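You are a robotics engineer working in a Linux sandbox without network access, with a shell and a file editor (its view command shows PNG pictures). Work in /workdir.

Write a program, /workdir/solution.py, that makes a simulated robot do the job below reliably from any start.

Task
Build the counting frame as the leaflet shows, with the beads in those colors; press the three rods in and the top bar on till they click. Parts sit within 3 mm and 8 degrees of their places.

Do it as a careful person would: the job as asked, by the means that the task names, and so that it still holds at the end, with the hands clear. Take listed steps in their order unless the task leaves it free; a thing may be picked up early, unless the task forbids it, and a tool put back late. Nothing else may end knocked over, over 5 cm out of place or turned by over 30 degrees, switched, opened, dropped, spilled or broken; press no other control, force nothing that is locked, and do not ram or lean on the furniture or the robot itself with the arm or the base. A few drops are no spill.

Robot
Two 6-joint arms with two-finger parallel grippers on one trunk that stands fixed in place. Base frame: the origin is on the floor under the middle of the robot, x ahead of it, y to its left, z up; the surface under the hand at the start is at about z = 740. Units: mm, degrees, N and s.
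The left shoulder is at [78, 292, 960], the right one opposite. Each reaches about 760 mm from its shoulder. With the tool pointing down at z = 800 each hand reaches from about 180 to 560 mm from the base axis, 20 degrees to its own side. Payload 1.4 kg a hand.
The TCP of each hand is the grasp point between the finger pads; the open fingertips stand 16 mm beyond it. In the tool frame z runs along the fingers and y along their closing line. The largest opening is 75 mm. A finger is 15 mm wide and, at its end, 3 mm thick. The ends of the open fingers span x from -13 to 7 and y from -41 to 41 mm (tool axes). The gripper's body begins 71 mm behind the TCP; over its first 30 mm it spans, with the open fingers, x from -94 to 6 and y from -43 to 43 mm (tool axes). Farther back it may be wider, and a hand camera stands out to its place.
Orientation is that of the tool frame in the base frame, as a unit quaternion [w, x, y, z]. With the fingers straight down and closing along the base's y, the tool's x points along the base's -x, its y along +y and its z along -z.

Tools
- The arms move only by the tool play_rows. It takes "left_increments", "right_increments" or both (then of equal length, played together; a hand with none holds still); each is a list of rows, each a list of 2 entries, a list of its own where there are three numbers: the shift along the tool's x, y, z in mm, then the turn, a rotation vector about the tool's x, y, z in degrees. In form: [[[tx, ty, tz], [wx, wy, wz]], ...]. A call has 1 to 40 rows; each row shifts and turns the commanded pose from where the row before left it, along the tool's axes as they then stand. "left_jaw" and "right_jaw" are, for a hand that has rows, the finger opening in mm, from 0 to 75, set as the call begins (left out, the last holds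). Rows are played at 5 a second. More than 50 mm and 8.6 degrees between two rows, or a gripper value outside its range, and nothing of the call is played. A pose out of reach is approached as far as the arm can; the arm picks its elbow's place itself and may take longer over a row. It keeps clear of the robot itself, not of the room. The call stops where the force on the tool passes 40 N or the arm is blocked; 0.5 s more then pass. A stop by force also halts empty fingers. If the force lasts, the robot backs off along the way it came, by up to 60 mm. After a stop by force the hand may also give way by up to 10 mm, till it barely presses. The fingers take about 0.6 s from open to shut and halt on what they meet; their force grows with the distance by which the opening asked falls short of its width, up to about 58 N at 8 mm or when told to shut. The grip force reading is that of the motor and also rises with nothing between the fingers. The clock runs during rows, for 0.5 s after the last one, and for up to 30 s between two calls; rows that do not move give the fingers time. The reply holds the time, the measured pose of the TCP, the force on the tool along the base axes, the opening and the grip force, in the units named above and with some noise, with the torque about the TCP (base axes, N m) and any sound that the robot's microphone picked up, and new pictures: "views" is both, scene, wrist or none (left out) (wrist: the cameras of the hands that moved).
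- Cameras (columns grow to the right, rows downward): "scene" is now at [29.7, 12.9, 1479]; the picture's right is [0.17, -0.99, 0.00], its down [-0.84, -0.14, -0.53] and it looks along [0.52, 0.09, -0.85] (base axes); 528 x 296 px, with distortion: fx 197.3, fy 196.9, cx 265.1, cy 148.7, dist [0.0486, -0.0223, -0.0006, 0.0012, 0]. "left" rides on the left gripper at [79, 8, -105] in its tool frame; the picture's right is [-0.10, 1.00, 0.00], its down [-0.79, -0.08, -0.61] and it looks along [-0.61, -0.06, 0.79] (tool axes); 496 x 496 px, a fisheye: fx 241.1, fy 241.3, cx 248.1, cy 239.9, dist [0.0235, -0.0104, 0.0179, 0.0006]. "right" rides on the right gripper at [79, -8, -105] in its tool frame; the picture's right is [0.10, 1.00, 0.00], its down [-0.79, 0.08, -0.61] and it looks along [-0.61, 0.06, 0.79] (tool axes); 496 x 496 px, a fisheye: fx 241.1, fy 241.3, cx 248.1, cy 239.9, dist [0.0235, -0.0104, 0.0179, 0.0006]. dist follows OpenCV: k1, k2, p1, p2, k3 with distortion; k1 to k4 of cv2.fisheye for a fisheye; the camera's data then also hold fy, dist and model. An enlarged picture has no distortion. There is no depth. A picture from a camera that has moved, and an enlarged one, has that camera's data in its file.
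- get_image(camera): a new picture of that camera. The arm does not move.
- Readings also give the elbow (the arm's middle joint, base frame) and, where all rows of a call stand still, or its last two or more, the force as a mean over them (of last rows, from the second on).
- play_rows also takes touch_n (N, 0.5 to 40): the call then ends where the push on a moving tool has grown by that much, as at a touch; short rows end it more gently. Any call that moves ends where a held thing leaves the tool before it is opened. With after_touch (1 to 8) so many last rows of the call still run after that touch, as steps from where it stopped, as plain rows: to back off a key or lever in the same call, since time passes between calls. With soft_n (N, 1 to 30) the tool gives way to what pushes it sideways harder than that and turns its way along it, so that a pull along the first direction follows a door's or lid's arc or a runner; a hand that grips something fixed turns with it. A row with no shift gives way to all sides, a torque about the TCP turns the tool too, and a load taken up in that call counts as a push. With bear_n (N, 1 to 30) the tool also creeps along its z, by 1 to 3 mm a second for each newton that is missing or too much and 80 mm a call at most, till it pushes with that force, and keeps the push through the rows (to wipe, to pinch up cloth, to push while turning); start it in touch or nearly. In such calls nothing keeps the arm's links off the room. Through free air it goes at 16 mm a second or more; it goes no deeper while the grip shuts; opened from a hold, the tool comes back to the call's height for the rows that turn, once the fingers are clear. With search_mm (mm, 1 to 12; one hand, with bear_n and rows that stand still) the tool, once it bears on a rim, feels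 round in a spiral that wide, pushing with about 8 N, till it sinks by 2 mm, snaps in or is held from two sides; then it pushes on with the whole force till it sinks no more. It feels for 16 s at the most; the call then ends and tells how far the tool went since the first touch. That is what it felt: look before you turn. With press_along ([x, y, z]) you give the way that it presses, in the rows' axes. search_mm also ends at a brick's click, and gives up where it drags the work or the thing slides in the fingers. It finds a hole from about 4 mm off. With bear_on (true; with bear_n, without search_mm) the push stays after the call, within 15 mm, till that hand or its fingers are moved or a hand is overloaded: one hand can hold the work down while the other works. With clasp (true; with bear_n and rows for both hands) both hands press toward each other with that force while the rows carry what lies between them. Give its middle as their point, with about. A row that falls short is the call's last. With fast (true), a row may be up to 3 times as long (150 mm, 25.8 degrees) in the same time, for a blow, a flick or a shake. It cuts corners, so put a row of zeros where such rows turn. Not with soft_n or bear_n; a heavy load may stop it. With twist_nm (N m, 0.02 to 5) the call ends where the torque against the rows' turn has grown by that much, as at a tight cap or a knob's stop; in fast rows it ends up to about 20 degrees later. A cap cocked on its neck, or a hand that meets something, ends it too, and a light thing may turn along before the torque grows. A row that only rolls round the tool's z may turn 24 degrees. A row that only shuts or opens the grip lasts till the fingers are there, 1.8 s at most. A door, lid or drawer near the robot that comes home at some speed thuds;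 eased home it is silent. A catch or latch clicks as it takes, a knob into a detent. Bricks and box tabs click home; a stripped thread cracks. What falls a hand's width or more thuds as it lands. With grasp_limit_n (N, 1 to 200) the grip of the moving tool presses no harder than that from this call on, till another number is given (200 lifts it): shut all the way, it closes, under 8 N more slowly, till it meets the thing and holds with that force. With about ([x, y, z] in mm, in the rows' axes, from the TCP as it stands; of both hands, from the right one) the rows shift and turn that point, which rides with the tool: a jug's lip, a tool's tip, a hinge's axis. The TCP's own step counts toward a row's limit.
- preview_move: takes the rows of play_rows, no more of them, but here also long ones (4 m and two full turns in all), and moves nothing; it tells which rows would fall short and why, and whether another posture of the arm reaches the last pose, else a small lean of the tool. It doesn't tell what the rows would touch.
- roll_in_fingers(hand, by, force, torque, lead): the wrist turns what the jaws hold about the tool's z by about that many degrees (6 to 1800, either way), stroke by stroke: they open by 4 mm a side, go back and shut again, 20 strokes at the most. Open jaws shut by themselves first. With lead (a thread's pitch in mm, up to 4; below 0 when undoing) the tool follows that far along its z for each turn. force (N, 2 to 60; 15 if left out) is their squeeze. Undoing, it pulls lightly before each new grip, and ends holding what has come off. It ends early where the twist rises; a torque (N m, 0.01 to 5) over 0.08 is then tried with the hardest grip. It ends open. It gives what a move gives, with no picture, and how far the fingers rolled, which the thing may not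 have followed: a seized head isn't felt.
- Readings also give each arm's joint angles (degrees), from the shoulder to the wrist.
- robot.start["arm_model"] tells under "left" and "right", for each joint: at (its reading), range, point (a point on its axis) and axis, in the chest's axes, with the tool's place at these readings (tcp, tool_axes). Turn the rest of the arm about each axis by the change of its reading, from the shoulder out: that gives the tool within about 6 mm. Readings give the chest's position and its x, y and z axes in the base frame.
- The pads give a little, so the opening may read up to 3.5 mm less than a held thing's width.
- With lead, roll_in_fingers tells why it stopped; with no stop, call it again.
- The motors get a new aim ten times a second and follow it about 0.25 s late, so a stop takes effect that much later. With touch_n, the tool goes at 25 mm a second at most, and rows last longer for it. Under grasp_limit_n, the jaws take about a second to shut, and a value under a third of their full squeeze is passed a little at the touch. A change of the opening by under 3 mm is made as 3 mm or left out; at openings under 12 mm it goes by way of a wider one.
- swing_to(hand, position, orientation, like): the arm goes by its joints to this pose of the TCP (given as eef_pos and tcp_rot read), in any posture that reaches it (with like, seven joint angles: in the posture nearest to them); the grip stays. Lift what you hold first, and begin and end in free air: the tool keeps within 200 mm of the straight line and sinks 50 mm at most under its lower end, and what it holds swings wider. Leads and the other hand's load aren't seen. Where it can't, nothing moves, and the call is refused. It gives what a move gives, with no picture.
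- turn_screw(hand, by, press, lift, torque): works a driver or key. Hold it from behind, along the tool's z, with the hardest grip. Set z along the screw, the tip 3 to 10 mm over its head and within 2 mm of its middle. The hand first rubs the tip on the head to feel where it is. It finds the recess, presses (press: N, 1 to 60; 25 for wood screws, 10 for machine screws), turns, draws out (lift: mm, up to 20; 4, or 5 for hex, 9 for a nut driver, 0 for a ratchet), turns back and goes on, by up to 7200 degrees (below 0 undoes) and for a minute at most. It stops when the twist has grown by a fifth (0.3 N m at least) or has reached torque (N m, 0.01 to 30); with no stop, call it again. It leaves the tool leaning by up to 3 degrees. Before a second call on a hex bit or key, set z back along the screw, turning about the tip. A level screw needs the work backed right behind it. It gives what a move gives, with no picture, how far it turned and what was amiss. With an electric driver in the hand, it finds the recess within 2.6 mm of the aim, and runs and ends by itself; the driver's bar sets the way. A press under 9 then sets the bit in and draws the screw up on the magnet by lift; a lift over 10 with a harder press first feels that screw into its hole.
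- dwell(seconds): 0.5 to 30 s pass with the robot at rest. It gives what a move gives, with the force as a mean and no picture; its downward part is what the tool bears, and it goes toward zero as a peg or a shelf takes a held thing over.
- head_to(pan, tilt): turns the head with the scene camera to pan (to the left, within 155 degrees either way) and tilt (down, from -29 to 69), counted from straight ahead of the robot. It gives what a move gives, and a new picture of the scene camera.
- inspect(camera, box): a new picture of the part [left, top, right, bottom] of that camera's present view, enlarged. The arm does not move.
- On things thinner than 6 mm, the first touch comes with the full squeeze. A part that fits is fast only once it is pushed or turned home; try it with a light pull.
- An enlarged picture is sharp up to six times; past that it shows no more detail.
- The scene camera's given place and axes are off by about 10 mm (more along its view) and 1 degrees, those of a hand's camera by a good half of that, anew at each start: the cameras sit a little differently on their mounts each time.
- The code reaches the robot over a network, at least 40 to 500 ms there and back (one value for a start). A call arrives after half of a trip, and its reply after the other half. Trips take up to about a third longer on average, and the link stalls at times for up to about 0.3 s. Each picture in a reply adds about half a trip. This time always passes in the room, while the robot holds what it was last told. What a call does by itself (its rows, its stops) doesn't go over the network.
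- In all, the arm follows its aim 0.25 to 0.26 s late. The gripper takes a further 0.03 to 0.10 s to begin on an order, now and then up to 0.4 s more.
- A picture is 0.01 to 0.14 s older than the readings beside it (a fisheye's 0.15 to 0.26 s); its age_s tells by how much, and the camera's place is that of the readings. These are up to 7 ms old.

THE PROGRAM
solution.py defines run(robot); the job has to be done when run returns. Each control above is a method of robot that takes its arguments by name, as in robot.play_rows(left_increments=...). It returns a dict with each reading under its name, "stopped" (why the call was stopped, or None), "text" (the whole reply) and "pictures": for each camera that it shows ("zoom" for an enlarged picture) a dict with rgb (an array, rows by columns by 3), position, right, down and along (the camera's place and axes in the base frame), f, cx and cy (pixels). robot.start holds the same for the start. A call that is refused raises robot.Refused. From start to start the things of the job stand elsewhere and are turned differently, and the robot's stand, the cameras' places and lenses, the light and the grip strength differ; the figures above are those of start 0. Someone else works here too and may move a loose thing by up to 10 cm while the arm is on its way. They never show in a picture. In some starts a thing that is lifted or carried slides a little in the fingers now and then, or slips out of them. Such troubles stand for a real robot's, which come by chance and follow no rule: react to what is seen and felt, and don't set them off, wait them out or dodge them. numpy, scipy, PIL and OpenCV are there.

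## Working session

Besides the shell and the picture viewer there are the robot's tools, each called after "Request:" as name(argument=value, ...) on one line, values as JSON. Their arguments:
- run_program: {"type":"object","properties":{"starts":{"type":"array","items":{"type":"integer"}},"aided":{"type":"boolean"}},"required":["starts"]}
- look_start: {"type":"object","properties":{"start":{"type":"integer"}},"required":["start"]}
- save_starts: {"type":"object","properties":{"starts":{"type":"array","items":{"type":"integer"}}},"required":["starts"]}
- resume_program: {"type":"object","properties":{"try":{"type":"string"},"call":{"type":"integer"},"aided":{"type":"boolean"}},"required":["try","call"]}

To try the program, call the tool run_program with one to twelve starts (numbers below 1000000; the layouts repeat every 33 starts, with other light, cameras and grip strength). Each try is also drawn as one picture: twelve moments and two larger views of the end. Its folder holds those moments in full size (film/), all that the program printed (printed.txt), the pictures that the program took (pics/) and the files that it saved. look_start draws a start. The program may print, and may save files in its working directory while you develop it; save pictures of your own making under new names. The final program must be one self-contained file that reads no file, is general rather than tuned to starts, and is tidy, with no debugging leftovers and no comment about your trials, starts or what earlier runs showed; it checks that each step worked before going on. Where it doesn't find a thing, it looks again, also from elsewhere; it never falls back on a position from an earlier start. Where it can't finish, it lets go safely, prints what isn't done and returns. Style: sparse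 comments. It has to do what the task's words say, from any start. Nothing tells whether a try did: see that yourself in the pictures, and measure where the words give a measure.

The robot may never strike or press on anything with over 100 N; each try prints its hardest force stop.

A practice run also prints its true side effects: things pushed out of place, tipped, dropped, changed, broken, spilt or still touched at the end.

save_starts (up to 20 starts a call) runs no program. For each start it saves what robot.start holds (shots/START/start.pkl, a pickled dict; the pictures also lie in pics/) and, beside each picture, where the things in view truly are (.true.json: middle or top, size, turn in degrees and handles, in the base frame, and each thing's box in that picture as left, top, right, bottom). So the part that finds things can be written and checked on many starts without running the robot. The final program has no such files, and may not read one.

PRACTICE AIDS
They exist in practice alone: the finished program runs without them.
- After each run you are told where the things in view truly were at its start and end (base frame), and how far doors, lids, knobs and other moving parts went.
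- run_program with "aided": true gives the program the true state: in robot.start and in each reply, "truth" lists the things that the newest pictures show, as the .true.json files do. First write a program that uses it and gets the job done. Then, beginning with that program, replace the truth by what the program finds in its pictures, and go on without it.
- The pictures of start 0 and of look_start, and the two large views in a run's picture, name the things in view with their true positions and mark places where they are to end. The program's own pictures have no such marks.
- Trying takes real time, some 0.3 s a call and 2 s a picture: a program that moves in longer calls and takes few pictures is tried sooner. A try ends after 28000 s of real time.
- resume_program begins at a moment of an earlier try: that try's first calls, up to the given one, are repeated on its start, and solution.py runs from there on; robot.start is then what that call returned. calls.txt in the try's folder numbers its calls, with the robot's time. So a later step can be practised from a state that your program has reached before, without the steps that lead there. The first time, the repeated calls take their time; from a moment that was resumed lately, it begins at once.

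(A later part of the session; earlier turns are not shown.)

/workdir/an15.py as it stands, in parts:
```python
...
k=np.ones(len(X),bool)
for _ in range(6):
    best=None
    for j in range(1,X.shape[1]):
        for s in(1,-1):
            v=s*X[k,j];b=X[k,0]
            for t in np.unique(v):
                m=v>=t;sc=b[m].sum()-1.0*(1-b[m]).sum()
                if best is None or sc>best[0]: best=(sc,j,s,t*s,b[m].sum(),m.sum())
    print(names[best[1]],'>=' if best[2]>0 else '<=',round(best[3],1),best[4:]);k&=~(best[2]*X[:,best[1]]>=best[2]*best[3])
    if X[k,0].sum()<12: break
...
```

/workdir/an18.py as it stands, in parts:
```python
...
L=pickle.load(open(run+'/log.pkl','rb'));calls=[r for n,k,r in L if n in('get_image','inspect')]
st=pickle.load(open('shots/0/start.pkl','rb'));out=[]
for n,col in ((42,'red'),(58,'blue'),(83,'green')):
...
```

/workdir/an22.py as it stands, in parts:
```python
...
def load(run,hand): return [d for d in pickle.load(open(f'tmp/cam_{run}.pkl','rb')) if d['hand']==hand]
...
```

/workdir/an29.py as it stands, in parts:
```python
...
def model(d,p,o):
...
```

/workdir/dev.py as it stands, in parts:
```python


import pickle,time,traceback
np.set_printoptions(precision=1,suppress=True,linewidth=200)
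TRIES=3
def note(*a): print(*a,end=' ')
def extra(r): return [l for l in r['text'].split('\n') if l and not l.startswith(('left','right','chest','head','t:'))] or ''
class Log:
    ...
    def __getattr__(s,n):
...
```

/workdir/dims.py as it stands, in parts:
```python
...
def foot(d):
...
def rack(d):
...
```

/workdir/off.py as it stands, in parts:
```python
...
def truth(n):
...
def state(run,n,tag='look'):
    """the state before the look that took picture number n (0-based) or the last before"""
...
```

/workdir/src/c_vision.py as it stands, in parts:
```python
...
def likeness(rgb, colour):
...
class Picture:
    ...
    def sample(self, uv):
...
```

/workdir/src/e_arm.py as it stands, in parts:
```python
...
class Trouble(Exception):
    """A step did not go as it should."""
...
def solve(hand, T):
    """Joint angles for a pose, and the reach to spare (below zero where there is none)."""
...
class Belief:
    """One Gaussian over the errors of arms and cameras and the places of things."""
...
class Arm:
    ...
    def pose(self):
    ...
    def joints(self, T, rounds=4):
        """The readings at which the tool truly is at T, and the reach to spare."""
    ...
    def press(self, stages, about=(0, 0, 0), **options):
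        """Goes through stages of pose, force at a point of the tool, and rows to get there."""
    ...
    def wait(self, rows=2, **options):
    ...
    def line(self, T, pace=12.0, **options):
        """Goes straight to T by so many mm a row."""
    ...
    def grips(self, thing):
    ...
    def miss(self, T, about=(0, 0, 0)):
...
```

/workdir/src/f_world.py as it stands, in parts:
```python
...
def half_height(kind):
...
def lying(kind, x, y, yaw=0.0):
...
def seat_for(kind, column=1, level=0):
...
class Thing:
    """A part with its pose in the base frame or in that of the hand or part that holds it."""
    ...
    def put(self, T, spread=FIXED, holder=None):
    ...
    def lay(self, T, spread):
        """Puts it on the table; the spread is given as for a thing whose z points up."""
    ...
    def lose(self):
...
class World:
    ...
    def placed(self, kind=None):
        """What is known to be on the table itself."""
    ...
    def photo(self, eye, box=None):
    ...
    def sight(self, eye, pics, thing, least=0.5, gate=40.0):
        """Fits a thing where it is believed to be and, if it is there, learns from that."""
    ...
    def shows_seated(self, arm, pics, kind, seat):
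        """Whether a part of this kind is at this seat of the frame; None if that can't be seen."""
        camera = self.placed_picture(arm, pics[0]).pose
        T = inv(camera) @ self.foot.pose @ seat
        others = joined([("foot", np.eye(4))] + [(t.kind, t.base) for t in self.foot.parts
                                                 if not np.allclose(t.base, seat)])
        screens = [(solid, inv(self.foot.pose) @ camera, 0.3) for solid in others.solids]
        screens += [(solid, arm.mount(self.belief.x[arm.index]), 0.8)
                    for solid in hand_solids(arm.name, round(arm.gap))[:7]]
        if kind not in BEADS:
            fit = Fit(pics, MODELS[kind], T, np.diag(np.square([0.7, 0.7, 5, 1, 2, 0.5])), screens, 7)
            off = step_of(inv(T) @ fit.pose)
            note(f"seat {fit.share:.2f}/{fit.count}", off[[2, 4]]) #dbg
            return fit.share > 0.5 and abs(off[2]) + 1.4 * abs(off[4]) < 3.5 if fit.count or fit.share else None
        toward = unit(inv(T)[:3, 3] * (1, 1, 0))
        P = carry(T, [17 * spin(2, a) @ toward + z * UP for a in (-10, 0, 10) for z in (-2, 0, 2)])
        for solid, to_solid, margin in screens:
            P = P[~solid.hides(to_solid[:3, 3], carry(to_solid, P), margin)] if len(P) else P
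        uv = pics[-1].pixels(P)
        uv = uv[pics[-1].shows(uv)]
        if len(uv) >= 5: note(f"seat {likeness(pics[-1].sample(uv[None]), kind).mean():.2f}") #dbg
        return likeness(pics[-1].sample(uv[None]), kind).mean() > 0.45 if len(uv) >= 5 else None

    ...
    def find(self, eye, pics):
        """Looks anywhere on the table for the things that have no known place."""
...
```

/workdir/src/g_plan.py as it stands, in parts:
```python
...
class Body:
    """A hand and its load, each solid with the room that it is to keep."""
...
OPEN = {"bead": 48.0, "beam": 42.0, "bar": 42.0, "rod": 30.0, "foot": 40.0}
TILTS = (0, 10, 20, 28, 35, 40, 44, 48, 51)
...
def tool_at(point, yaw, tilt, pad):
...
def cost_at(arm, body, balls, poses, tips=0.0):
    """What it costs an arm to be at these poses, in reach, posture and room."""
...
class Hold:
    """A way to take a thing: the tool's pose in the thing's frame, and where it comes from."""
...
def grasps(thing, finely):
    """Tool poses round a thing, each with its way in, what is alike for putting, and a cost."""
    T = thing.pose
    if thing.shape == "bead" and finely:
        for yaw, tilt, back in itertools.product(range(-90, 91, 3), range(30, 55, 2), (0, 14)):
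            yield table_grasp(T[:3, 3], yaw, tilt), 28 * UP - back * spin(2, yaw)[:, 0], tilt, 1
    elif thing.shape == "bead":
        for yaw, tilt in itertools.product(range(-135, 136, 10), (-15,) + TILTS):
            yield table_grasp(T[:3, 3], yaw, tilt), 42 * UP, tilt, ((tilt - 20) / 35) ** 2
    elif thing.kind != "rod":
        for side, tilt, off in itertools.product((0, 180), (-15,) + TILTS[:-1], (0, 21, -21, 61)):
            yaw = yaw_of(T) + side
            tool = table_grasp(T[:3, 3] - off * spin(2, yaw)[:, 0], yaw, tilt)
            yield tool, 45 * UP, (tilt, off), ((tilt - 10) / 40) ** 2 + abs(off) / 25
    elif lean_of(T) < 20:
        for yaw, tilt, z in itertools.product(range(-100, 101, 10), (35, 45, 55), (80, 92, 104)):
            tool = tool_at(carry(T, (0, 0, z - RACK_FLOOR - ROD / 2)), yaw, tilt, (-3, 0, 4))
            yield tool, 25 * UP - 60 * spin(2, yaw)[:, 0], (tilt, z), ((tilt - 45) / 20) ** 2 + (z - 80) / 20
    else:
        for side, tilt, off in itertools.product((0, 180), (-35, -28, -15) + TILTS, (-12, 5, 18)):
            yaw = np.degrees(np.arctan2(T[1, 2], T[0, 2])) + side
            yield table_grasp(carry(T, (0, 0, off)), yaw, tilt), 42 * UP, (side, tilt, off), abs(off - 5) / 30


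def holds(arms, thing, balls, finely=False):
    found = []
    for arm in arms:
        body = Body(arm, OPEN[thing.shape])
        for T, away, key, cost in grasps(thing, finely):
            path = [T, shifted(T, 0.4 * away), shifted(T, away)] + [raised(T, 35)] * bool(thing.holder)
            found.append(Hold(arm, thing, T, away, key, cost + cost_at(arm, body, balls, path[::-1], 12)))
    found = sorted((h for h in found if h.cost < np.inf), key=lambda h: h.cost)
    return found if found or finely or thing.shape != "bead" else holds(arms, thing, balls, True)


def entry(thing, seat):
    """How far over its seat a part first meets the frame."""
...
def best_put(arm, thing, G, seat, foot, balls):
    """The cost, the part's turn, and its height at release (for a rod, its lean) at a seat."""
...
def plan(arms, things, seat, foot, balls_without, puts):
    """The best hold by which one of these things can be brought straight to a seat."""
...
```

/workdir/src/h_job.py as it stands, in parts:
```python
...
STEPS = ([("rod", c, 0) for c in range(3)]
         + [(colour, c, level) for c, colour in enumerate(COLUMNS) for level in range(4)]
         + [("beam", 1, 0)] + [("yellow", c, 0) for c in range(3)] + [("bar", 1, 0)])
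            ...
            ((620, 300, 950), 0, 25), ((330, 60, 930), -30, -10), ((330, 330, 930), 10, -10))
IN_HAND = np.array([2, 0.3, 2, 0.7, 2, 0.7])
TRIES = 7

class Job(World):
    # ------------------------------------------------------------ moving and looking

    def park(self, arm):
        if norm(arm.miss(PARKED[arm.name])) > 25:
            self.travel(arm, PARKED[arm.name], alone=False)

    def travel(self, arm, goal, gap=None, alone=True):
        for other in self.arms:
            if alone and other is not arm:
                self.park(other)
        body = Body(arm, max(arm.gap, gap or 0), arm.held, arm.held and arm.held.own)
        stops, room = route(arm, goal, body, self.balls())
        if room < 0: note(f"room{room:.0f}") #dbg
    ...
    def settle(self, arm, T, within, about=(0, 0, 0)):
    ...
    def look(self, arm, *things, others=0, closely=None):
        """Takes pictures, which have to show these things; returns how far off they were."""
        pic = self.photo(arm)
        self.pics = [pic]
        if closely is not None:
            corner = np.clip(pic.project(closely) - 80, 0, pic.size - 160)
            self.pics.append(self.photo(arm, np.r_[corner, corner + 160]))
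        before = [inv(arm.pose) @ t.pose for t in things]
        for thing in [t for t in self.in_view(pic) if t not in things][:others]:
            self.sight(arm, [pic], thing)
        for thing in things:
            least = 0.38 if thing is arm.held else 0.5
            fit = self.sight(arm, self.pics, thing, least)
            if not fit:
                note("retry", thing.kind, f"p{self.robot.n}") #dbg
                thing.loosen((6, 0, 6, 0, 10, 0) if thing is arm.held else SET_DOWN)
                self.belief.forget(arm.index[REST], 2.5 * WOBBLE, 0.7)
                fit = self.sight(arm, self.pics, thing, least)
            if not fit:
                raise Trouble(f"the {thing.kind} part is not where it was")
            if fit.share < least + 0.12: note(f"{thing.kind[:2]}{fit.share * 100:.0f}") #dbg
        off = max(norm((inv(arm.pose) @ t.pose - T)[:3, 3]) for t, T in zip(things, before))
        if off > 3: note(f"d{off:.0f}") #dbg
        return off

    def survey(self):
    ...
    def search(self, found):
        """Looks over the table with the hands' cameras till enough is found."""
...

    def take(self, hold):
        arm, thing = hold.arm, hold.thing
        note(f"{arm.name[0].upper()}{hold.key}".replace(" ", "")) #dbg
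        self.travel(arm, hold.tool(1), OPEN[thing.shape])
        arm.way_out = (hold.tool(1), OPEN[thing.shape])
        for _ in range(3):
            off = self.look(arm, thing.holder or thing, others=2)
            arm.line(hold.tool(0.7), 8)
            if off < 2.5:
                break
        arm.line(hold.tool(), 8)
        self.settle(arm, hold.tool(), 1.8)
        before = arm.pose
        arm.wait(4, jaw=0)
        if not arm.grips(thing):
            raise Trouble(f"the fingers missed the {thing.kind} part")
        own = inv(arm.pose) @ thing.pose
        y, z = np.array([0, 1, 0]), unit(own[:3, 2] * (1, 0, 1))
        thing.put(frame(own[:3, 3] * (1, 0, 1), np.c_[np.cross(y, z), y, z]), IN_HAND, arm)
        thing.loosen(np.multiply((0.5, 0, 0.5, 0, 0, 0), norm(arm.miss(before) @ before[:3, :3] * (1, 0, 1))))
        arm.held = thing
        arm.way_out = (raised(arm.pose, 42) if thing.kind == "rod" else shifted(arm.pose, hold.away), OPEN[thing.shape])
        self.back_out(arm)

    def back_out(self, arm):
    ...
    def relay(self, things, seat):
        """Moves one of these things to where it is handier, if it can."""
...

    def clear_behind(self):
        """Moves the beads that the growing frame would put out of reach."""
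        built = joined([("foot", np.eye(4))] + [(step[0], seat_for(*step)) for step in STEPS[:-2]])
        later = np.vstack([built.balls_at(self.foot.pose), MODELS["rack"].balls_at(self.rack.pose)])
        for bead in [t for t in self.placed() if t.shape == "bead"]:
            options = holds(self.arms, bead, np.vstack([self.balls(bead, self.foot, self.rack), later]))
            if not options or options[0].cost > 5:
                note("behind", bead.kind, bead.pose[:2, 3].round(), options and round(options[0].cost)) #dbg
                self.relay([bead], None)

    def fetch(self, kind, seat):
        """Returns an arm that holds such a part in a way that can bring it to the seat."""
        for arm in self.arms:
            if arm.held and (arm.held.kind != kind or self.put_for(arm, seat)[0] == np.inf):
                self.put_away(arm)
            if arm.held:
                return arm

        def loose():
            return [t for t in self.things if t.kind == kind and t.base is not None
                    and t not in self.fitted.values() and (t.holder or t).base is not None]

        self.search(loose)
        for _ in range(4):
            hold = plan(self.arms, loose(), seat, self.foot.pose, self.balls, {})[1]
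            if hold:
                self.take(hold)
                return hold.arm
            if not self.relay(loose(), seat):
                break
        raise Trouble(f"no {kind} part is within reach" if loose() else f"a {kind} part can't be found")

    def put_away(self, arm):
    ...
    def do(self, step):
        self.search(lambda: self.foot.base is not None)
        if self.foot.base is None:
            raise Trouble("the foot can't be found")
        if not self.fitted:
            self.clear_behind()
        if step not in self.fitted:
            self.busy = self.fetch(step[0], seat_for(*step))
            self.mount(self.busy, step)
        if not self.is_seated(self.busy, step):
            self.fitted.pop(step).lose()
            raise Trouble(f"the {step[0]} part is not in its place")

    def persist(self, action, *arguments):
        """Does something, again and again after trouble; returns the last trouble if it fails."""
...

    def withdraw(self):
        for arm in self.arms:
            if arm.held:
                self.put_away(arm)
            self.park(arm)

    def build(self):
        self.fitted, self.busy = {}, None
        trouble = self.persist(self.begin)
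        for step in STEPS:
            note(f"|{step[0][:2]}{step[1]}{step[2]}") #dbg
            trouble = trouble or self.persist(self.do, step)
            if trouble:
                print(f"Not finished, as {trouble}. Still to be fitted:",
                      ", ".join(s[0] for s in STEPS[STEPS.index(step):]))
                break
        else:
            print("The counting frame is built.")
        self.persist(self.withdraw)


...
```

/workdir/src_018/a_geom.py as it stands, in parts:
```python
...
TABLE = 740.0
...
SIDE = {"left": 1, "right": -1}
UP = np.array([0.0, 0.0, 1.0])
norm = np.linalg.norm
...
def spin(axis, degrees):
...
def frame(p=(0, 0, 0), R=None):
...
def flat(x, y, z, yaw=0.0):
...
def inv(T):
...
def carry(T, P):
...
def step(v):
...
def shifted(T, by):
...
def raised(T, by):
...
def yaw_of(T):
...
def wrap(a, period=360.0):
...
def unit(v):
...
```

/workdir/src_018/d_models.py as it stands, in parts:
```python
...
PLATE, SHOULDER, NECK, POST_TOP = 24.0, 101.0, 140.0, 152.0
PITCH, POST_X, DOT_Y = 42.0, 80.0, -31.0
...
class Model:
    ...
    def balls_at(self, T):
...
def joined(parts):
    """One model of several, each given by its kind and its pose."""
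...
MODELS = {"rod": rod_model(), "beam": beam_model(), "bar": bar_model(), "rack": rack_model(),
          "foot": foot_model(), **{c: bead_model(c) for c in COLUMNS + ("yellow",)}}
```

View /workdir/tmp/m.png

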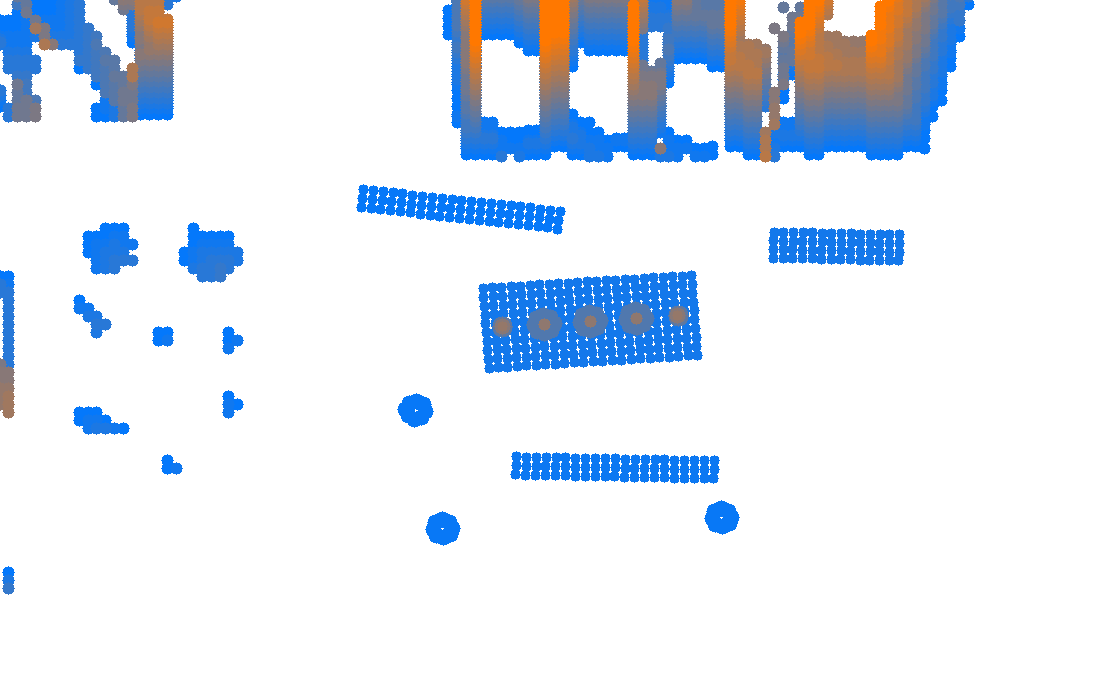

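```bash
cd /workdir && cat > t1.py <<'EOF'
exec(open('off.py').read())
for tag,n in (('calibrate',7),('fetch',15),('fetch',60),('fetch',100),('fetch',999)):
    job,_=state('runs/019_start5',n,tag);print(tag,n,[(t.kind,t.pose[:2,3].round().tolist(),round(yaw_of(t.pose))) for t in job.placed() if t.shape!='bead'])
for n in range(20):
    print(n,[(t['name'][-4:],t['centre'][:2],t['yaw']) for t in truth(n) if any(k in t['name'] for k in('beam','top bar','frame foot','rack'))])
EOF
OLD=019_start5 python t1.py | sed 's/\.0//g'; cat pl2.py
```

```text
calibrate 7 [('foot', [560, -21], -84), ('rack', [641, -242], -90), ('beam', [670, 100], 85), ('bar', [415, -48], 90)]
fetch 15 [('foot', [535, -32], -86), ('rack', [611, -256], -91), ('beam', [647, 86], 83), ('bar', [389, -55], 89)]
fetch 60 [('foot', [528, -36], -86), ('rack', [604, -260], -91), ('beam', [641, 82], 83), ('bar', [383, -59], 89)]
fetch 100 [('foot', [528, -36], -86), ('rack', [603, -260], -91), ('beam', [640, 82], 83), ('bar', [382, -59], 89)]
fetch 999 [('foot', [528, -37], -86), ('rack', [603, -260], -91), ('beam', [641, 81], 83), ('bar', [382, -59], 89)]
0 [('foot', [554, -1], -83)]
1 [('foot', [549, -64], -91), ('beam', [448, -87], -87)]
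2 [('foot', [468, -60], -87)]
3 [('foot', [527, 141], -99)]
4 [('foot', [551, -205], -94)]
5 [('foot', [545, -24], -84)]
6 [('foot', [520, -100], -90)]
7 [('foot', [473, -202], -96)]
8 [('foot', [570, -100], -90)]
9 [('foot', [554, -106], 113)]
10 [('foot', [499, -123], -91)]
11 [('foot', [512, -64], -92)]
12 [('foot', [472, -77], -92)]
13 [('foot', [491, -100], -94)]
14 [('foot', [516, -68], -89), ('beam', [401, -57], -87)]
15 [('foot', [474, -75], -103)]
16 [('foot', [470, -50], -90), ('beam', [362, 6], -105)]
17 [('foot', [550, -50], 91)]
18 [('foot', [459, 15], -93)]
19 [('foot', [456, -145], -94)]
from pl import *
names='tipL midL rootL tipR midR rootR palm motor wrist stalk cam'.split()
for n in map(int,sys.argv[1:]):
    w=world(n)
    for t in w.placed():
        if t.shape!='bead' or t.pose[0,3]<560: continue
        B=w.balls(t)
        if holds(w.arms,t,B): continue
        res=[]
        for a in w.arms:
            body=Body(a,44)
            for yaw in range(-90,91,3):
                for tilt in range(20,53,2):
                    T=table_grasp(t.pose[:3,3],yaw,tilt)
                    if solve(a.name,T)[1]<1: continue
                    out=(B[:,:3]-T[:3,3])@(T[:3,:3]@body.normals.T)+body.offsets
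                    d=np.maximum.reduceat(out,body.starts,1)-B[:,3:]
                    res.append((round(d.min(),1),a.name,yaw,tilt,names[d.min(0).argmin()],carry(inv(w.foot.pose),B[d.min(1).argmin(),:3]).round().tolist()))
        print(n,t.kind,carry(inv(w.foot.pose),t.pose[:3,3])[:2].round(),len(res),max(res) if res else None,flush=True)
```

```bash
cd /workdir && cat > t2.py <<'EOF'
exec(open('off.py').read())
class S: pass
rb=S();rb.start=pickle.load(open('shots/0/start.pkl','rb'));w=World(rb)
for n in range(20):
    f=[t for t in truth(n) if 'frame foot' in t['name']][0];F=lying('foot',*f['centre'][:2],f['yaw']);row=[]
    for kind,upto in (('beam',15),('bar',19)):
        balls=joined([('foot',np.eye(4))]+[(s[0],seat_for(*s)) for s in STEPS[:upto]]).balls_at(F)
        t=Thing(kind,Belief());t.put(lying(kind,400,0,0));res=[]
        for T,away,key,c in grasps(t,False):
            if abs(wrap(np.degrees(np.arctan2(T[1,1],T[0,1]))-90))>5: continue
            for a in w.arms:
                cost,yaw,z=best_put(a,t,inv(t.pose)@T,seat_for(kind),F,balls)
                if cost<np.inf: res.append((round(cost+c,1),a.name[0],key,round(a.joints(raised(F@seat_for(kind)@flat(0,0,0,yaw),entry(t,seat_for(kind))+14)@inv(t.pose)@T)[1])))
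        res.sort();row.append(f"{len(res)} {res[0] if res else ''} most {max([r[3] for r in res]+[-1])}")
    print(n,f['centre'][:2],f['yaw'],*row)
EOF
python t2.py | sed 's/np.float64//g;s/\.0//g'
```

```text
0 [554, -1] -83 10 ((1.8), 'l', (48, 0), 20) most 38 10 ((2), 'l', (48, 0), 19) most 38
1 [549, -64] -91 13 ((2), 'r', (48, 0), 20) most 23 12 ((2.2), 'r', (48, 0), 19) most 23
2 [468, -60] -87 53 ((0.6), 'r', (20, 0), 34) most 89 53 ((0.5), 'r', (20, 0), 34) most 89
3 [527, 141] -99 11 ((3.7), 'l', (44, -21), 8) most 28 10 ((3.5), 'l', (44, -21), 9) most 26
4 [551, -205] -94 18 ((1.7), 'r', (35, 0), 14) most 24 18 ((1.9), 'r', (-15, 0), 11) most 24
5 [545, -24] -84 10 ((1.8), 'l', (48, 0), 19) most 39 10 ((2.1), 'l', (48, 0), 18) most 39
6 [520, -100] -90 30 ((1.1), 'r', (28, 0), 18) most 47 30 ((1.2), 'r', (28, 0), 18) most 47
7 [473, -202] -96 36 ((0.5), 'r', (0, 0), 34) most 101 36 ((0.4), 'r', (10, 0), 54) most 101
8 [570, -100] -90 0  most -1 0  most -1
9 [554, -106] 113 7 ((2.1), 'l', (48, 0), 10) most 56 7 ((2.2), 'l', (48, 21), 24) most 54
10 [499, -123] -91 40 ((0.6), 'r', (20, 0), 31) most 69 39 ((0.6), 'r', (20, 0), 31) most 69
11 [512, -64] -92 35 ((1), 'r', (28, 0), 18) most 62 34 ((1.1), 'r', (28, 0), 18) most 62
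12 [472, -77] -92 49 ((0.5), 'r', (20, 0), 41) most 99 49 ((0.5), 'r', (10, 0), 21) most 99
13 [491, -100] -94 41 ((0.6), 'r', (20, 0), 34) most 87 40 ((0.5), 'r', (20, 0), 34) most 87
14 [516, -68] -89 36 ((1.2), 'r', (35, 0), 24) most 46 36 ((1.4), 'r', (-15, 0), 24) most 46
15 [474, -75] -103 38 ((0.4), 'r', (20, 0), 45) most 139 37 ((0.4), 'r', (20, 0), 45) most 138
16 [470, -50] -90 52 ((0.6), 'r', (20, 0), 31) most 93 51 ((0.5), 'r', (20, 0), 31) most 93
17 [550, -50] 91 10 ((2.5), 'r', (48, 0), 11) most 14 10 ((2.7), 'r', (48, 0), 11) most 14
18 [459, 15] -93 52 ((0.7), 'l', (20, 0), 23) most 108 52 ((0.6), 'l', (20, 0), 22) most 108
19 [456, -145] -94 46 ((0.4), 'r', (10, 0), 58) most 117 46 ((0.4), 'r', (10, 0), 57) most 117
```

```bash
cd /workdir && python - <<'EOF'
s=open('src/g_plan.py').read()
s=s.replace('''    elif thing.kind != "rod":
        for side, tilt, off in itertools.product((0, 180), (-15,) + TILTS[:-1]''','''    elif thing.kind == "foot":
        for x, yaw, tilt, z in itertools.product((-POST_X, POST_X), range(-90, 91, 10), (45, 55, 62), (55, 70, 85)):
            tool = tool_at(carry(T, (x, 0, z)), yaw, tilt, (0, 0, 7))
            yield tool, 25 * UP - 60 * spin(2, yaw)[:, 0], x, (z - 55) / 15
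    elif thing.kind != "rod":
        for side, tilt, off in itertools.product((0, 180), (-15,) + TILTS[:-1]''')
s=s.replace("[raised(T, 35)] * bool(thing.holder)","[raised(T, 35)] * bool(thing.holder)")
s+='''
# ---------------------------------------------------------------- ways to pull things nearer

HOOK = np.array([7.8, 0, 16])
GYRATION = 85.0


def dragged(T, point, by):
    """The poses that a thing at T goes through as this point of it is pulled over the table."""
    n = int(norm(by) / 12) + 1
    for _ in range(n):
        lever = np.cross(UP, T[:3, :3] @ point) / GYRATION
        move = np.linalg.solve(np.eye(3) + np.outer(lever, lever), by / n)
        T = frame(T[:3, 3] + move, spin(2, np.degrees(lever @ move / GYRATION)) @ T[:3, :3])
        yield T


def room_on_table(thing, poses, balls):
    """The least level room between a thing at these poses and what else lies there."""
    low = balls[balls[:, 2] < TABLE + 40]
    P = np.vstack([thing.model.balls_at(T) for T in poses])
    P = P[P[:, 2] < TABLE + 40]
    far, i = cKDTree(low[:, :2]).query(P[:, :2])
    return (far - low[i, 3] - P[:, 3]).min()


def hooks(thing, yaw, tilt):
    """Points of a part, in a hole or past its far edge, where a fingertip can catch it."""
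    if thing.kind == "bar":
        across = spin(2, yaw)[:, 0] @ thing.pose[:3, 1]
        y = 17 * np.sign(across) + 11.5 * np.tan(np.radians(tilt)) * across
        return [(x, y, -3) for x in (-65, 0, 65) if abs(across) > 0.8]
    return [(x, 0, half_height(thing.kind) - 8) for x in ((-POST_X, 0, POST_X) if thing.kind == "beam" else (0,))]


def best_rake(arms, thing, balls):
    """A hold for the shut fingertips, a pull and the part's pose after it, to where it can be taken."""
    rakes, found, stand_in = {}, [], Thing(thing.kind, Belief())
    for arm, yaw, tilt in itertools.product(arms, range(-90, 91, 6), (30, 38, 43, 46, 49, 52, 55)):
        for point in hooks(thing, yaw, tilt):
            T = tool_at(carry(thing.pose, point), yaw, tilt, HOOK)
            cost = cost_at(arm, Body.shut(arm), balls, [raised(T, 25), T], 12)
            if cost < np.inf:
                rakes.setdefault(point[0], []).append((cost, yaw, point, Hold(arm, thing, T, 25 * UP, None, cost)))
    near = min(8, room_on_table(thing, [thing.pose], balls) - 2)
    lengths, sides = ((30, 60), (0, -20, 20)) if thing.kind == "bar" else ((20, 40, 70, 110, 150), range(-80, 81, 20))
    for options in rakes.values():
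        for length, side, (cost, yaw, point, hold) in itertools.product(
                lengths, sides, sorted(options, key=lambda option: option[0])[:3]):
            by = -length * spin(2, yaw + side)[:, 0]
            poses = list(dragged(thing.pose, point, by))
            path = [shifted(hold.tool(), s * by) for s in (0.25, 0.5, 0.75, 1)]
            if room_on_table(thing, poses, balls) > near and cost_at(hold.arm, Body.shut(hold.arm), balls, path, 12) < np.inf:
                gain = by @ unit((60, 300 * SIDE[hold.arm.name], TABLE) - thing.pose[:3, 3])
                found.append((cost + abs(side) / 60 - gain / 30, hold, by, poses[-1]))
    best = (np.inf, None)
    for cost, hold, by, T in sorted(found, key=lambda rake: rake[0])[:30]:
        stand_in.put(T)
        then = min([h.cost for h in holds(arms, stand_in, balls)] + [12])
        if cost + then < best[0]:
            best = (cost + then, (hold, by, T))
        if then < 2.5:
            break
    return best[1]


def bar_reach(arms, foot):
    """The reach to spare where the long parts are held over the posts."""
    return max(arm.joints(tool_at(carry(foot, (0, 0, POST_TOP + 22)), yaw_of(foot) + side, tilt, (3, 0, 12)))[1]
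               for arm in arms for side in (0, 180) for tilt in (10, 28, 40, 48))


def best_haul(arms, foot, balls):
    """A hold on a post, a pull and the foot's pose after it, that bring the frame within reach."""
    options = holds(arms, foot, np.vstack([balls, foot.model.balls_at(foot.pose)]))
    best = (np.inf, None)
    for hold in {(h.arm, h.key): h for h in options[::-1]}.values():
        for length, way in itertools.product((20, 32, 45), range(120, 241, 20)):
            by = length * spin(2, way)[:, 0]
            poses = list(dragged(foot.pose, (hold.key, 0, 0), by))
            path = [shifted(hold.tool(s), by) for s in (0, 1)]
            cost = (hold.cost + cost_at(hold.arm, Body(hold.arm, OPEN["foot"]), balls, path) + length / 30
                    - min(bar_reach(arms, poses[-1]), 30) / 3 + max(0, 5 - room_on_table(foot, poses, balls)) / 3)
            if cost < best[0]:
                best = (cost, (hold, by, poses[-1]))
    return best[1]

'''
s=s.replace("Body.shut(arm)","shut[arm]").replace("Body.shut(hold.arm)","shut[hold.arm]")
s=s.replace("    rakes, found, stand_in = {}, [], Thing(thing.kind, Belief())\n","    rakes, found, stand_in = {}, [], Thing(thing.kind, Belief())\n    shut = {arm: Body(arm, 0) for arm in arms}\n")
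open('src/g_plan.py','w').write(s)

s=open('src/h_job.py').read()
a=s.index('    def take(self, hold):');b=s.index('        own = inv(arm.pose) @ thing.pose')
s=s[:a]+'''    def approach(self, hold, gap):
        """Brings the fingers to a thing, by sight."""
        arm, thing = hold.arm, hold.thing.holder or hold.thing
        note(f"{arm.name[0].upper()}{hold.key}".replace(" ", "")) #dbg
        self.travel(arm, hold.tool(1), gap)
        arm.way_out = (hold.tool(1), gap)
        for _ in range(3):
            try:
                off = self.look(arm, thing, others=2)
            except Trouble:
                thing.lose()
                self.find(arm, self.pics)
                raise
            arm.line(hold.tool(0.7), 8)
            if off < 2.5:
                break
        arm.line(hold.tool(), 8)
        self.settle(arm, hold.tool(), 1.8)

    def grip(self, hold):
        hold.arm.wait(4, jaw=0)
        if not hold.arm.grips(hold.thing):
            raise Trouble(f"the fingers missed the {hold.thing.kind} part")

    def take(self, hold):
        arm, thing = hold.arm, hold.thing
        self.approach(hold, OPEN[thing.shape])
        before = arm.pose
        self.grip(hold)
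'''+s[b:]
a=s.index('    def clear_behind');b=s.index('    def fetch')
s=s[:a]+'''    def rake(self, things):
        """Pulls one of these things nearer with the shut fingertips, if it can."""
        for thing in things:
            choice = thing.kind != "rod" and best_rake(self.arms, thing, self.balls(thing))
            if choice:
                (hold, by, T), arm = choice, choice[0].arm
                note("rake", thing.kind, thing.pose[:2, 3].round(), by[:2].round()) #dbg
                self.approach(hold, 0)
                arm.way_out = (shifted(hold.tool(1), by / 2), 0)
                arm.line(shifted(hold.tool(), by), 5)
                arm.way_out = (raised(arm.pose, 35), 0)
                self.back_out(arm)
                thing.lose()
                thing.last = T[:3, 3]
                self.find(arm, [self.photo(arm)])
                self.survey()
                return True
        return False

    def haul(self):
        """Pulls the foot a little nearer by one of its posts."""
        choice = best_haul(self.arms, self.foot, self.balls(self.foot))
        if not choice:
            raise Trouble("the foot is out of reach")
        (hold, by, T), arm = choice, choice[0].arm
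        note("haul", round(bar_reach(self.arms, self.foot.pose)), by[:2].round(), T[:2, 3].round(), round(yaw_of(T))) #dbg
        self.approach(hold, OPEN["foot"])
        self.grip(hold)
        way, goal = unit(by), shifted(arm.pose, by)
        arm.press([(arm.pose, 5 * way, 3), (goal, 6 * way, int(norm(by) / 4))])
        for force in (8, 10, 12, 14):
            if arm.miss(goal) @ way > 6:
                arm.press([(goal, force * way, 3)])
        note(arm.miss(goal)) #dbg
        arm.press([(arm.pose, 0 * way, 4)])
        arm.way_out = (shifted(arm.pose, hold.away), OPEN["foot"])
        arm.wait(3, jaw=OPEN["foot"])
        self.back_out(arm)
        self.foot.lay(T, (8, 8, 0.4, 0.3, 0.3, 4))
        self.survey()
        note(self.foot.pose[:2, 3].round(), round(yaw_of(self.foot.pose))) #dbg

    def is_awkward(self, thing):
        """Whether a part lies where the growing frame would put it out of reach."""
        built = joined([("foot", np.eye(4))] + [(step[0], seat_for(*step)) for step in STEPS[:-2]])
        later = np.vstack([built.balls_at(self.foot.pose), self.balls(thing, self.foot)])
        if self.rack.base is not None:
            later = np.vstack([built.balls_at(self.foot.pose), MODELS["rack"].balls_at(self.rack.pose),
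                               self.balls(thing, self.foot, self.rack)])
        options = holds(self.arms, thing, later)
        return not options or options[0].cost > 5

    def lay_out(self):
        """Moves the parts that would be hard to get at later."""
        self.find_foot()
        for thing in self.things:
            for _ in range(3):
                if thing.kind in ("foot", "rack", "rod") or thing.base is None or not self.is_awkward(thing):
                    break
                note("behind", thing.kind, thing.pose[:2, 3].round()) #dbg
                if not (self.relay([thing], None) or self.rake([thing])):
                    break

    def find_foot(self):
        """Makes sure that the foot's place is known, and within reach."""
        for _ in range(6):
            self.search(lambda: self.foot.base is not None)
            if self.foot.base is None:
                raise Trouble("the foot can't be found")
            if bar_reach(self.arms, self.foot.pose) > (4 if self.fitted else 10):
                return
            self.empty_hands()
            self.haul()

'''+s[b:]
a=s.index('        self.search(loose)\n');b=s.index('        raise Trouble(f"no {kind} part is within reach"')
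s=s[:a]+'''        for _ in range(6):
            self.search(loose)
            hold = plan(self.arms, loose(), seat, self.foot.pose, self.balls, {})[1]
            if hold:
                self.take(hold)
                return hold.arm
            if not (self.relay(loose(), seat) or self.rake(loose())):
                break
'''+s[b:]
s=s.replace('''        self.search(lambda: self.foot.base is not None)
        if self.foot.base is None:
            raise Trouble("the foot can't be found")
        if not self.fitted:
            self.clear_behind()
        if step not in self.fitted:''','''        self.find_foot()
        if step not in self.fitted:''')
s=s.replace('''    def withdraw(self):
        for arm in self.arms:
            if arm.held:
                self.put_away(arm)
            self.park(arm)
''','''    def empty_hands(self):
        for arm in self.arms:
            if arm.held:
                self.put_away(arm)

    def withdraw(self):
        self.empty_hands()
        for arm in self.arms:
            self.park(arm)
''')
s=s.replace('''        self.fitted, self.busy = {}, None
        trouble = self.persist(self.begin)
''','''        trouble = self.persist(self.begin) or self.persist(self.lay_out)
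''')
s=s.replace('''class Job(World):
''','''class Job(World):
    def __init__(self, robot):
        super().__init__(robot)
        self.fitted, self.busy, self.pics = {}, None, []

''')
s=s.replace('''        self.find_foot()
        for thing in self.things:
''','''        self.empty_hands()
        self.find_foot()
        for thing in self.things:
''')
s=s.replace('''        later = np.vstack([built.balls_at(self.foot.pose), self.balls(thing, self.foot)])
        if self.rack.base is not None:
            later = np.vstack([built.balls_at(self.foot.pose), MODELS["rack"].balls_at(self.rack.pose),
                               self.balls(thing, self.foot, self.rack)])
        options = holds(self.arms, thing, later)
''','''        later = [built.balls_at(self.foot.pose), self.balls(thing, self.foot, self.rack)]
        options = holds(self.arms, thing, np.vstack(later + [MODELS["rack"].balls_at(t.pose) for t in self.placed("rack")]))
''')
s=s.replace("least = 0.38 if thing is arm.held else 0.5","least = 0.4 if thing is arm.held else 0.5")
s=s.replace("IN_HAND = np.array([2, 0.3, 2, 0.7, 2, 0.7])","IN_HAND = np.array([2, 0.3, 2, 0.7, 3, 0.7])")
open('src/h_job.py','w').write(s)
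s=open('src/h_job.py').read()
s=s.replace('''note(f"seat''','''note(f"s''')
open('src/h_job.py','w').write(s)
s=open('src/f_world.py').read()
s=s.replace('''            note(f"seat {fit.share:.2f}/{fit.count}", off[[2, 4]]) #dbg''','''            if fit.share < .75 or abs(off[2]) + 1.4 * abs(off[4]) > 2: note(f"seat {fit.share:.2f}/{fit.count}", off[[2, 4]]) #dbg''')
s=s.replace('''        if len(uv) >= 5: note(''','''        if len(uv) >= 5 and likeness(pics[-1].sample(uv[None]), kind).mean() < .8: note(''')
open('src/f_world.py','w').write(s)
EOF
./build.sh dev.py; cat pl.py | head -20
```

```text
from off import *
import os
def world(n):
    run=(glob.glob(f'runs/008_start{n}') or [None])[0]
    if run:
        f=f'tmp/w{n}.pkl'
        r=Fake(run);w=World(r)
        if not os.path.exists(f):
            whole,pics=w.scene_pictures();w.find(w.head,pics,[t for t in w.things if t.kind!='rod']);w.map_clutter(whole)
            pickle.dump(([t.own for t in w.things],w.clutter),open(f,'wb'))
        P,w.clutter=pickle.load(open(f,'rb'))
        for t,T in zip(w.things,P):
            if t.kind!='rod': t.put(T)
        return w
    class R: start=pickle.load(open(f'shots/{n}/start.pkl','rb'))
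    w=World(R)
    for t in truth(n):
        k=t['name'].split()[0].replace('counting','foot')
        for u in w.things:
            if u.kind==k and u.base is None: u.put(lying(k,*t['centre'][:2],t['yaw']));break
```

```bash
cd /workdir && cat build.sh && wc -l src/* dev.py solution.py && ls runs
```

```text
#!/bin/bash
# build.sh [extra files] -> solution.py ; build.sh final -> without #dbg lines
cd /workdir
if [ "$1" = final ]; then cat src/*.py | grep -v '#dbg$' > solution.py; else cat src/*.py "$@" > solution.py; fi
python -m py_compile solution.py
   136 src/a_geom.py
   285 src/c_vision.py
   135 src/d_models.py
   279 src/e_arm.py
   311 src/f_world.py
   359 src/g_plan.py
   499 src/h_job.py
    22 dev.py
  2026 solution.py
  4052 total
002_start1
003_start0
004_start0
005_start0
006_start0
007_start3
008_start0
008_start1
008_start17
008_start4
008_start8
008_start9
009_start0
010_start0
011_start0
012_start0
013_start0
014_start0
015_start0
016_start0
017_start0
018_start0
019_start1
019_start2
019_start3
019_start5
020_start1
020_start3
020_start5
020_start6
```

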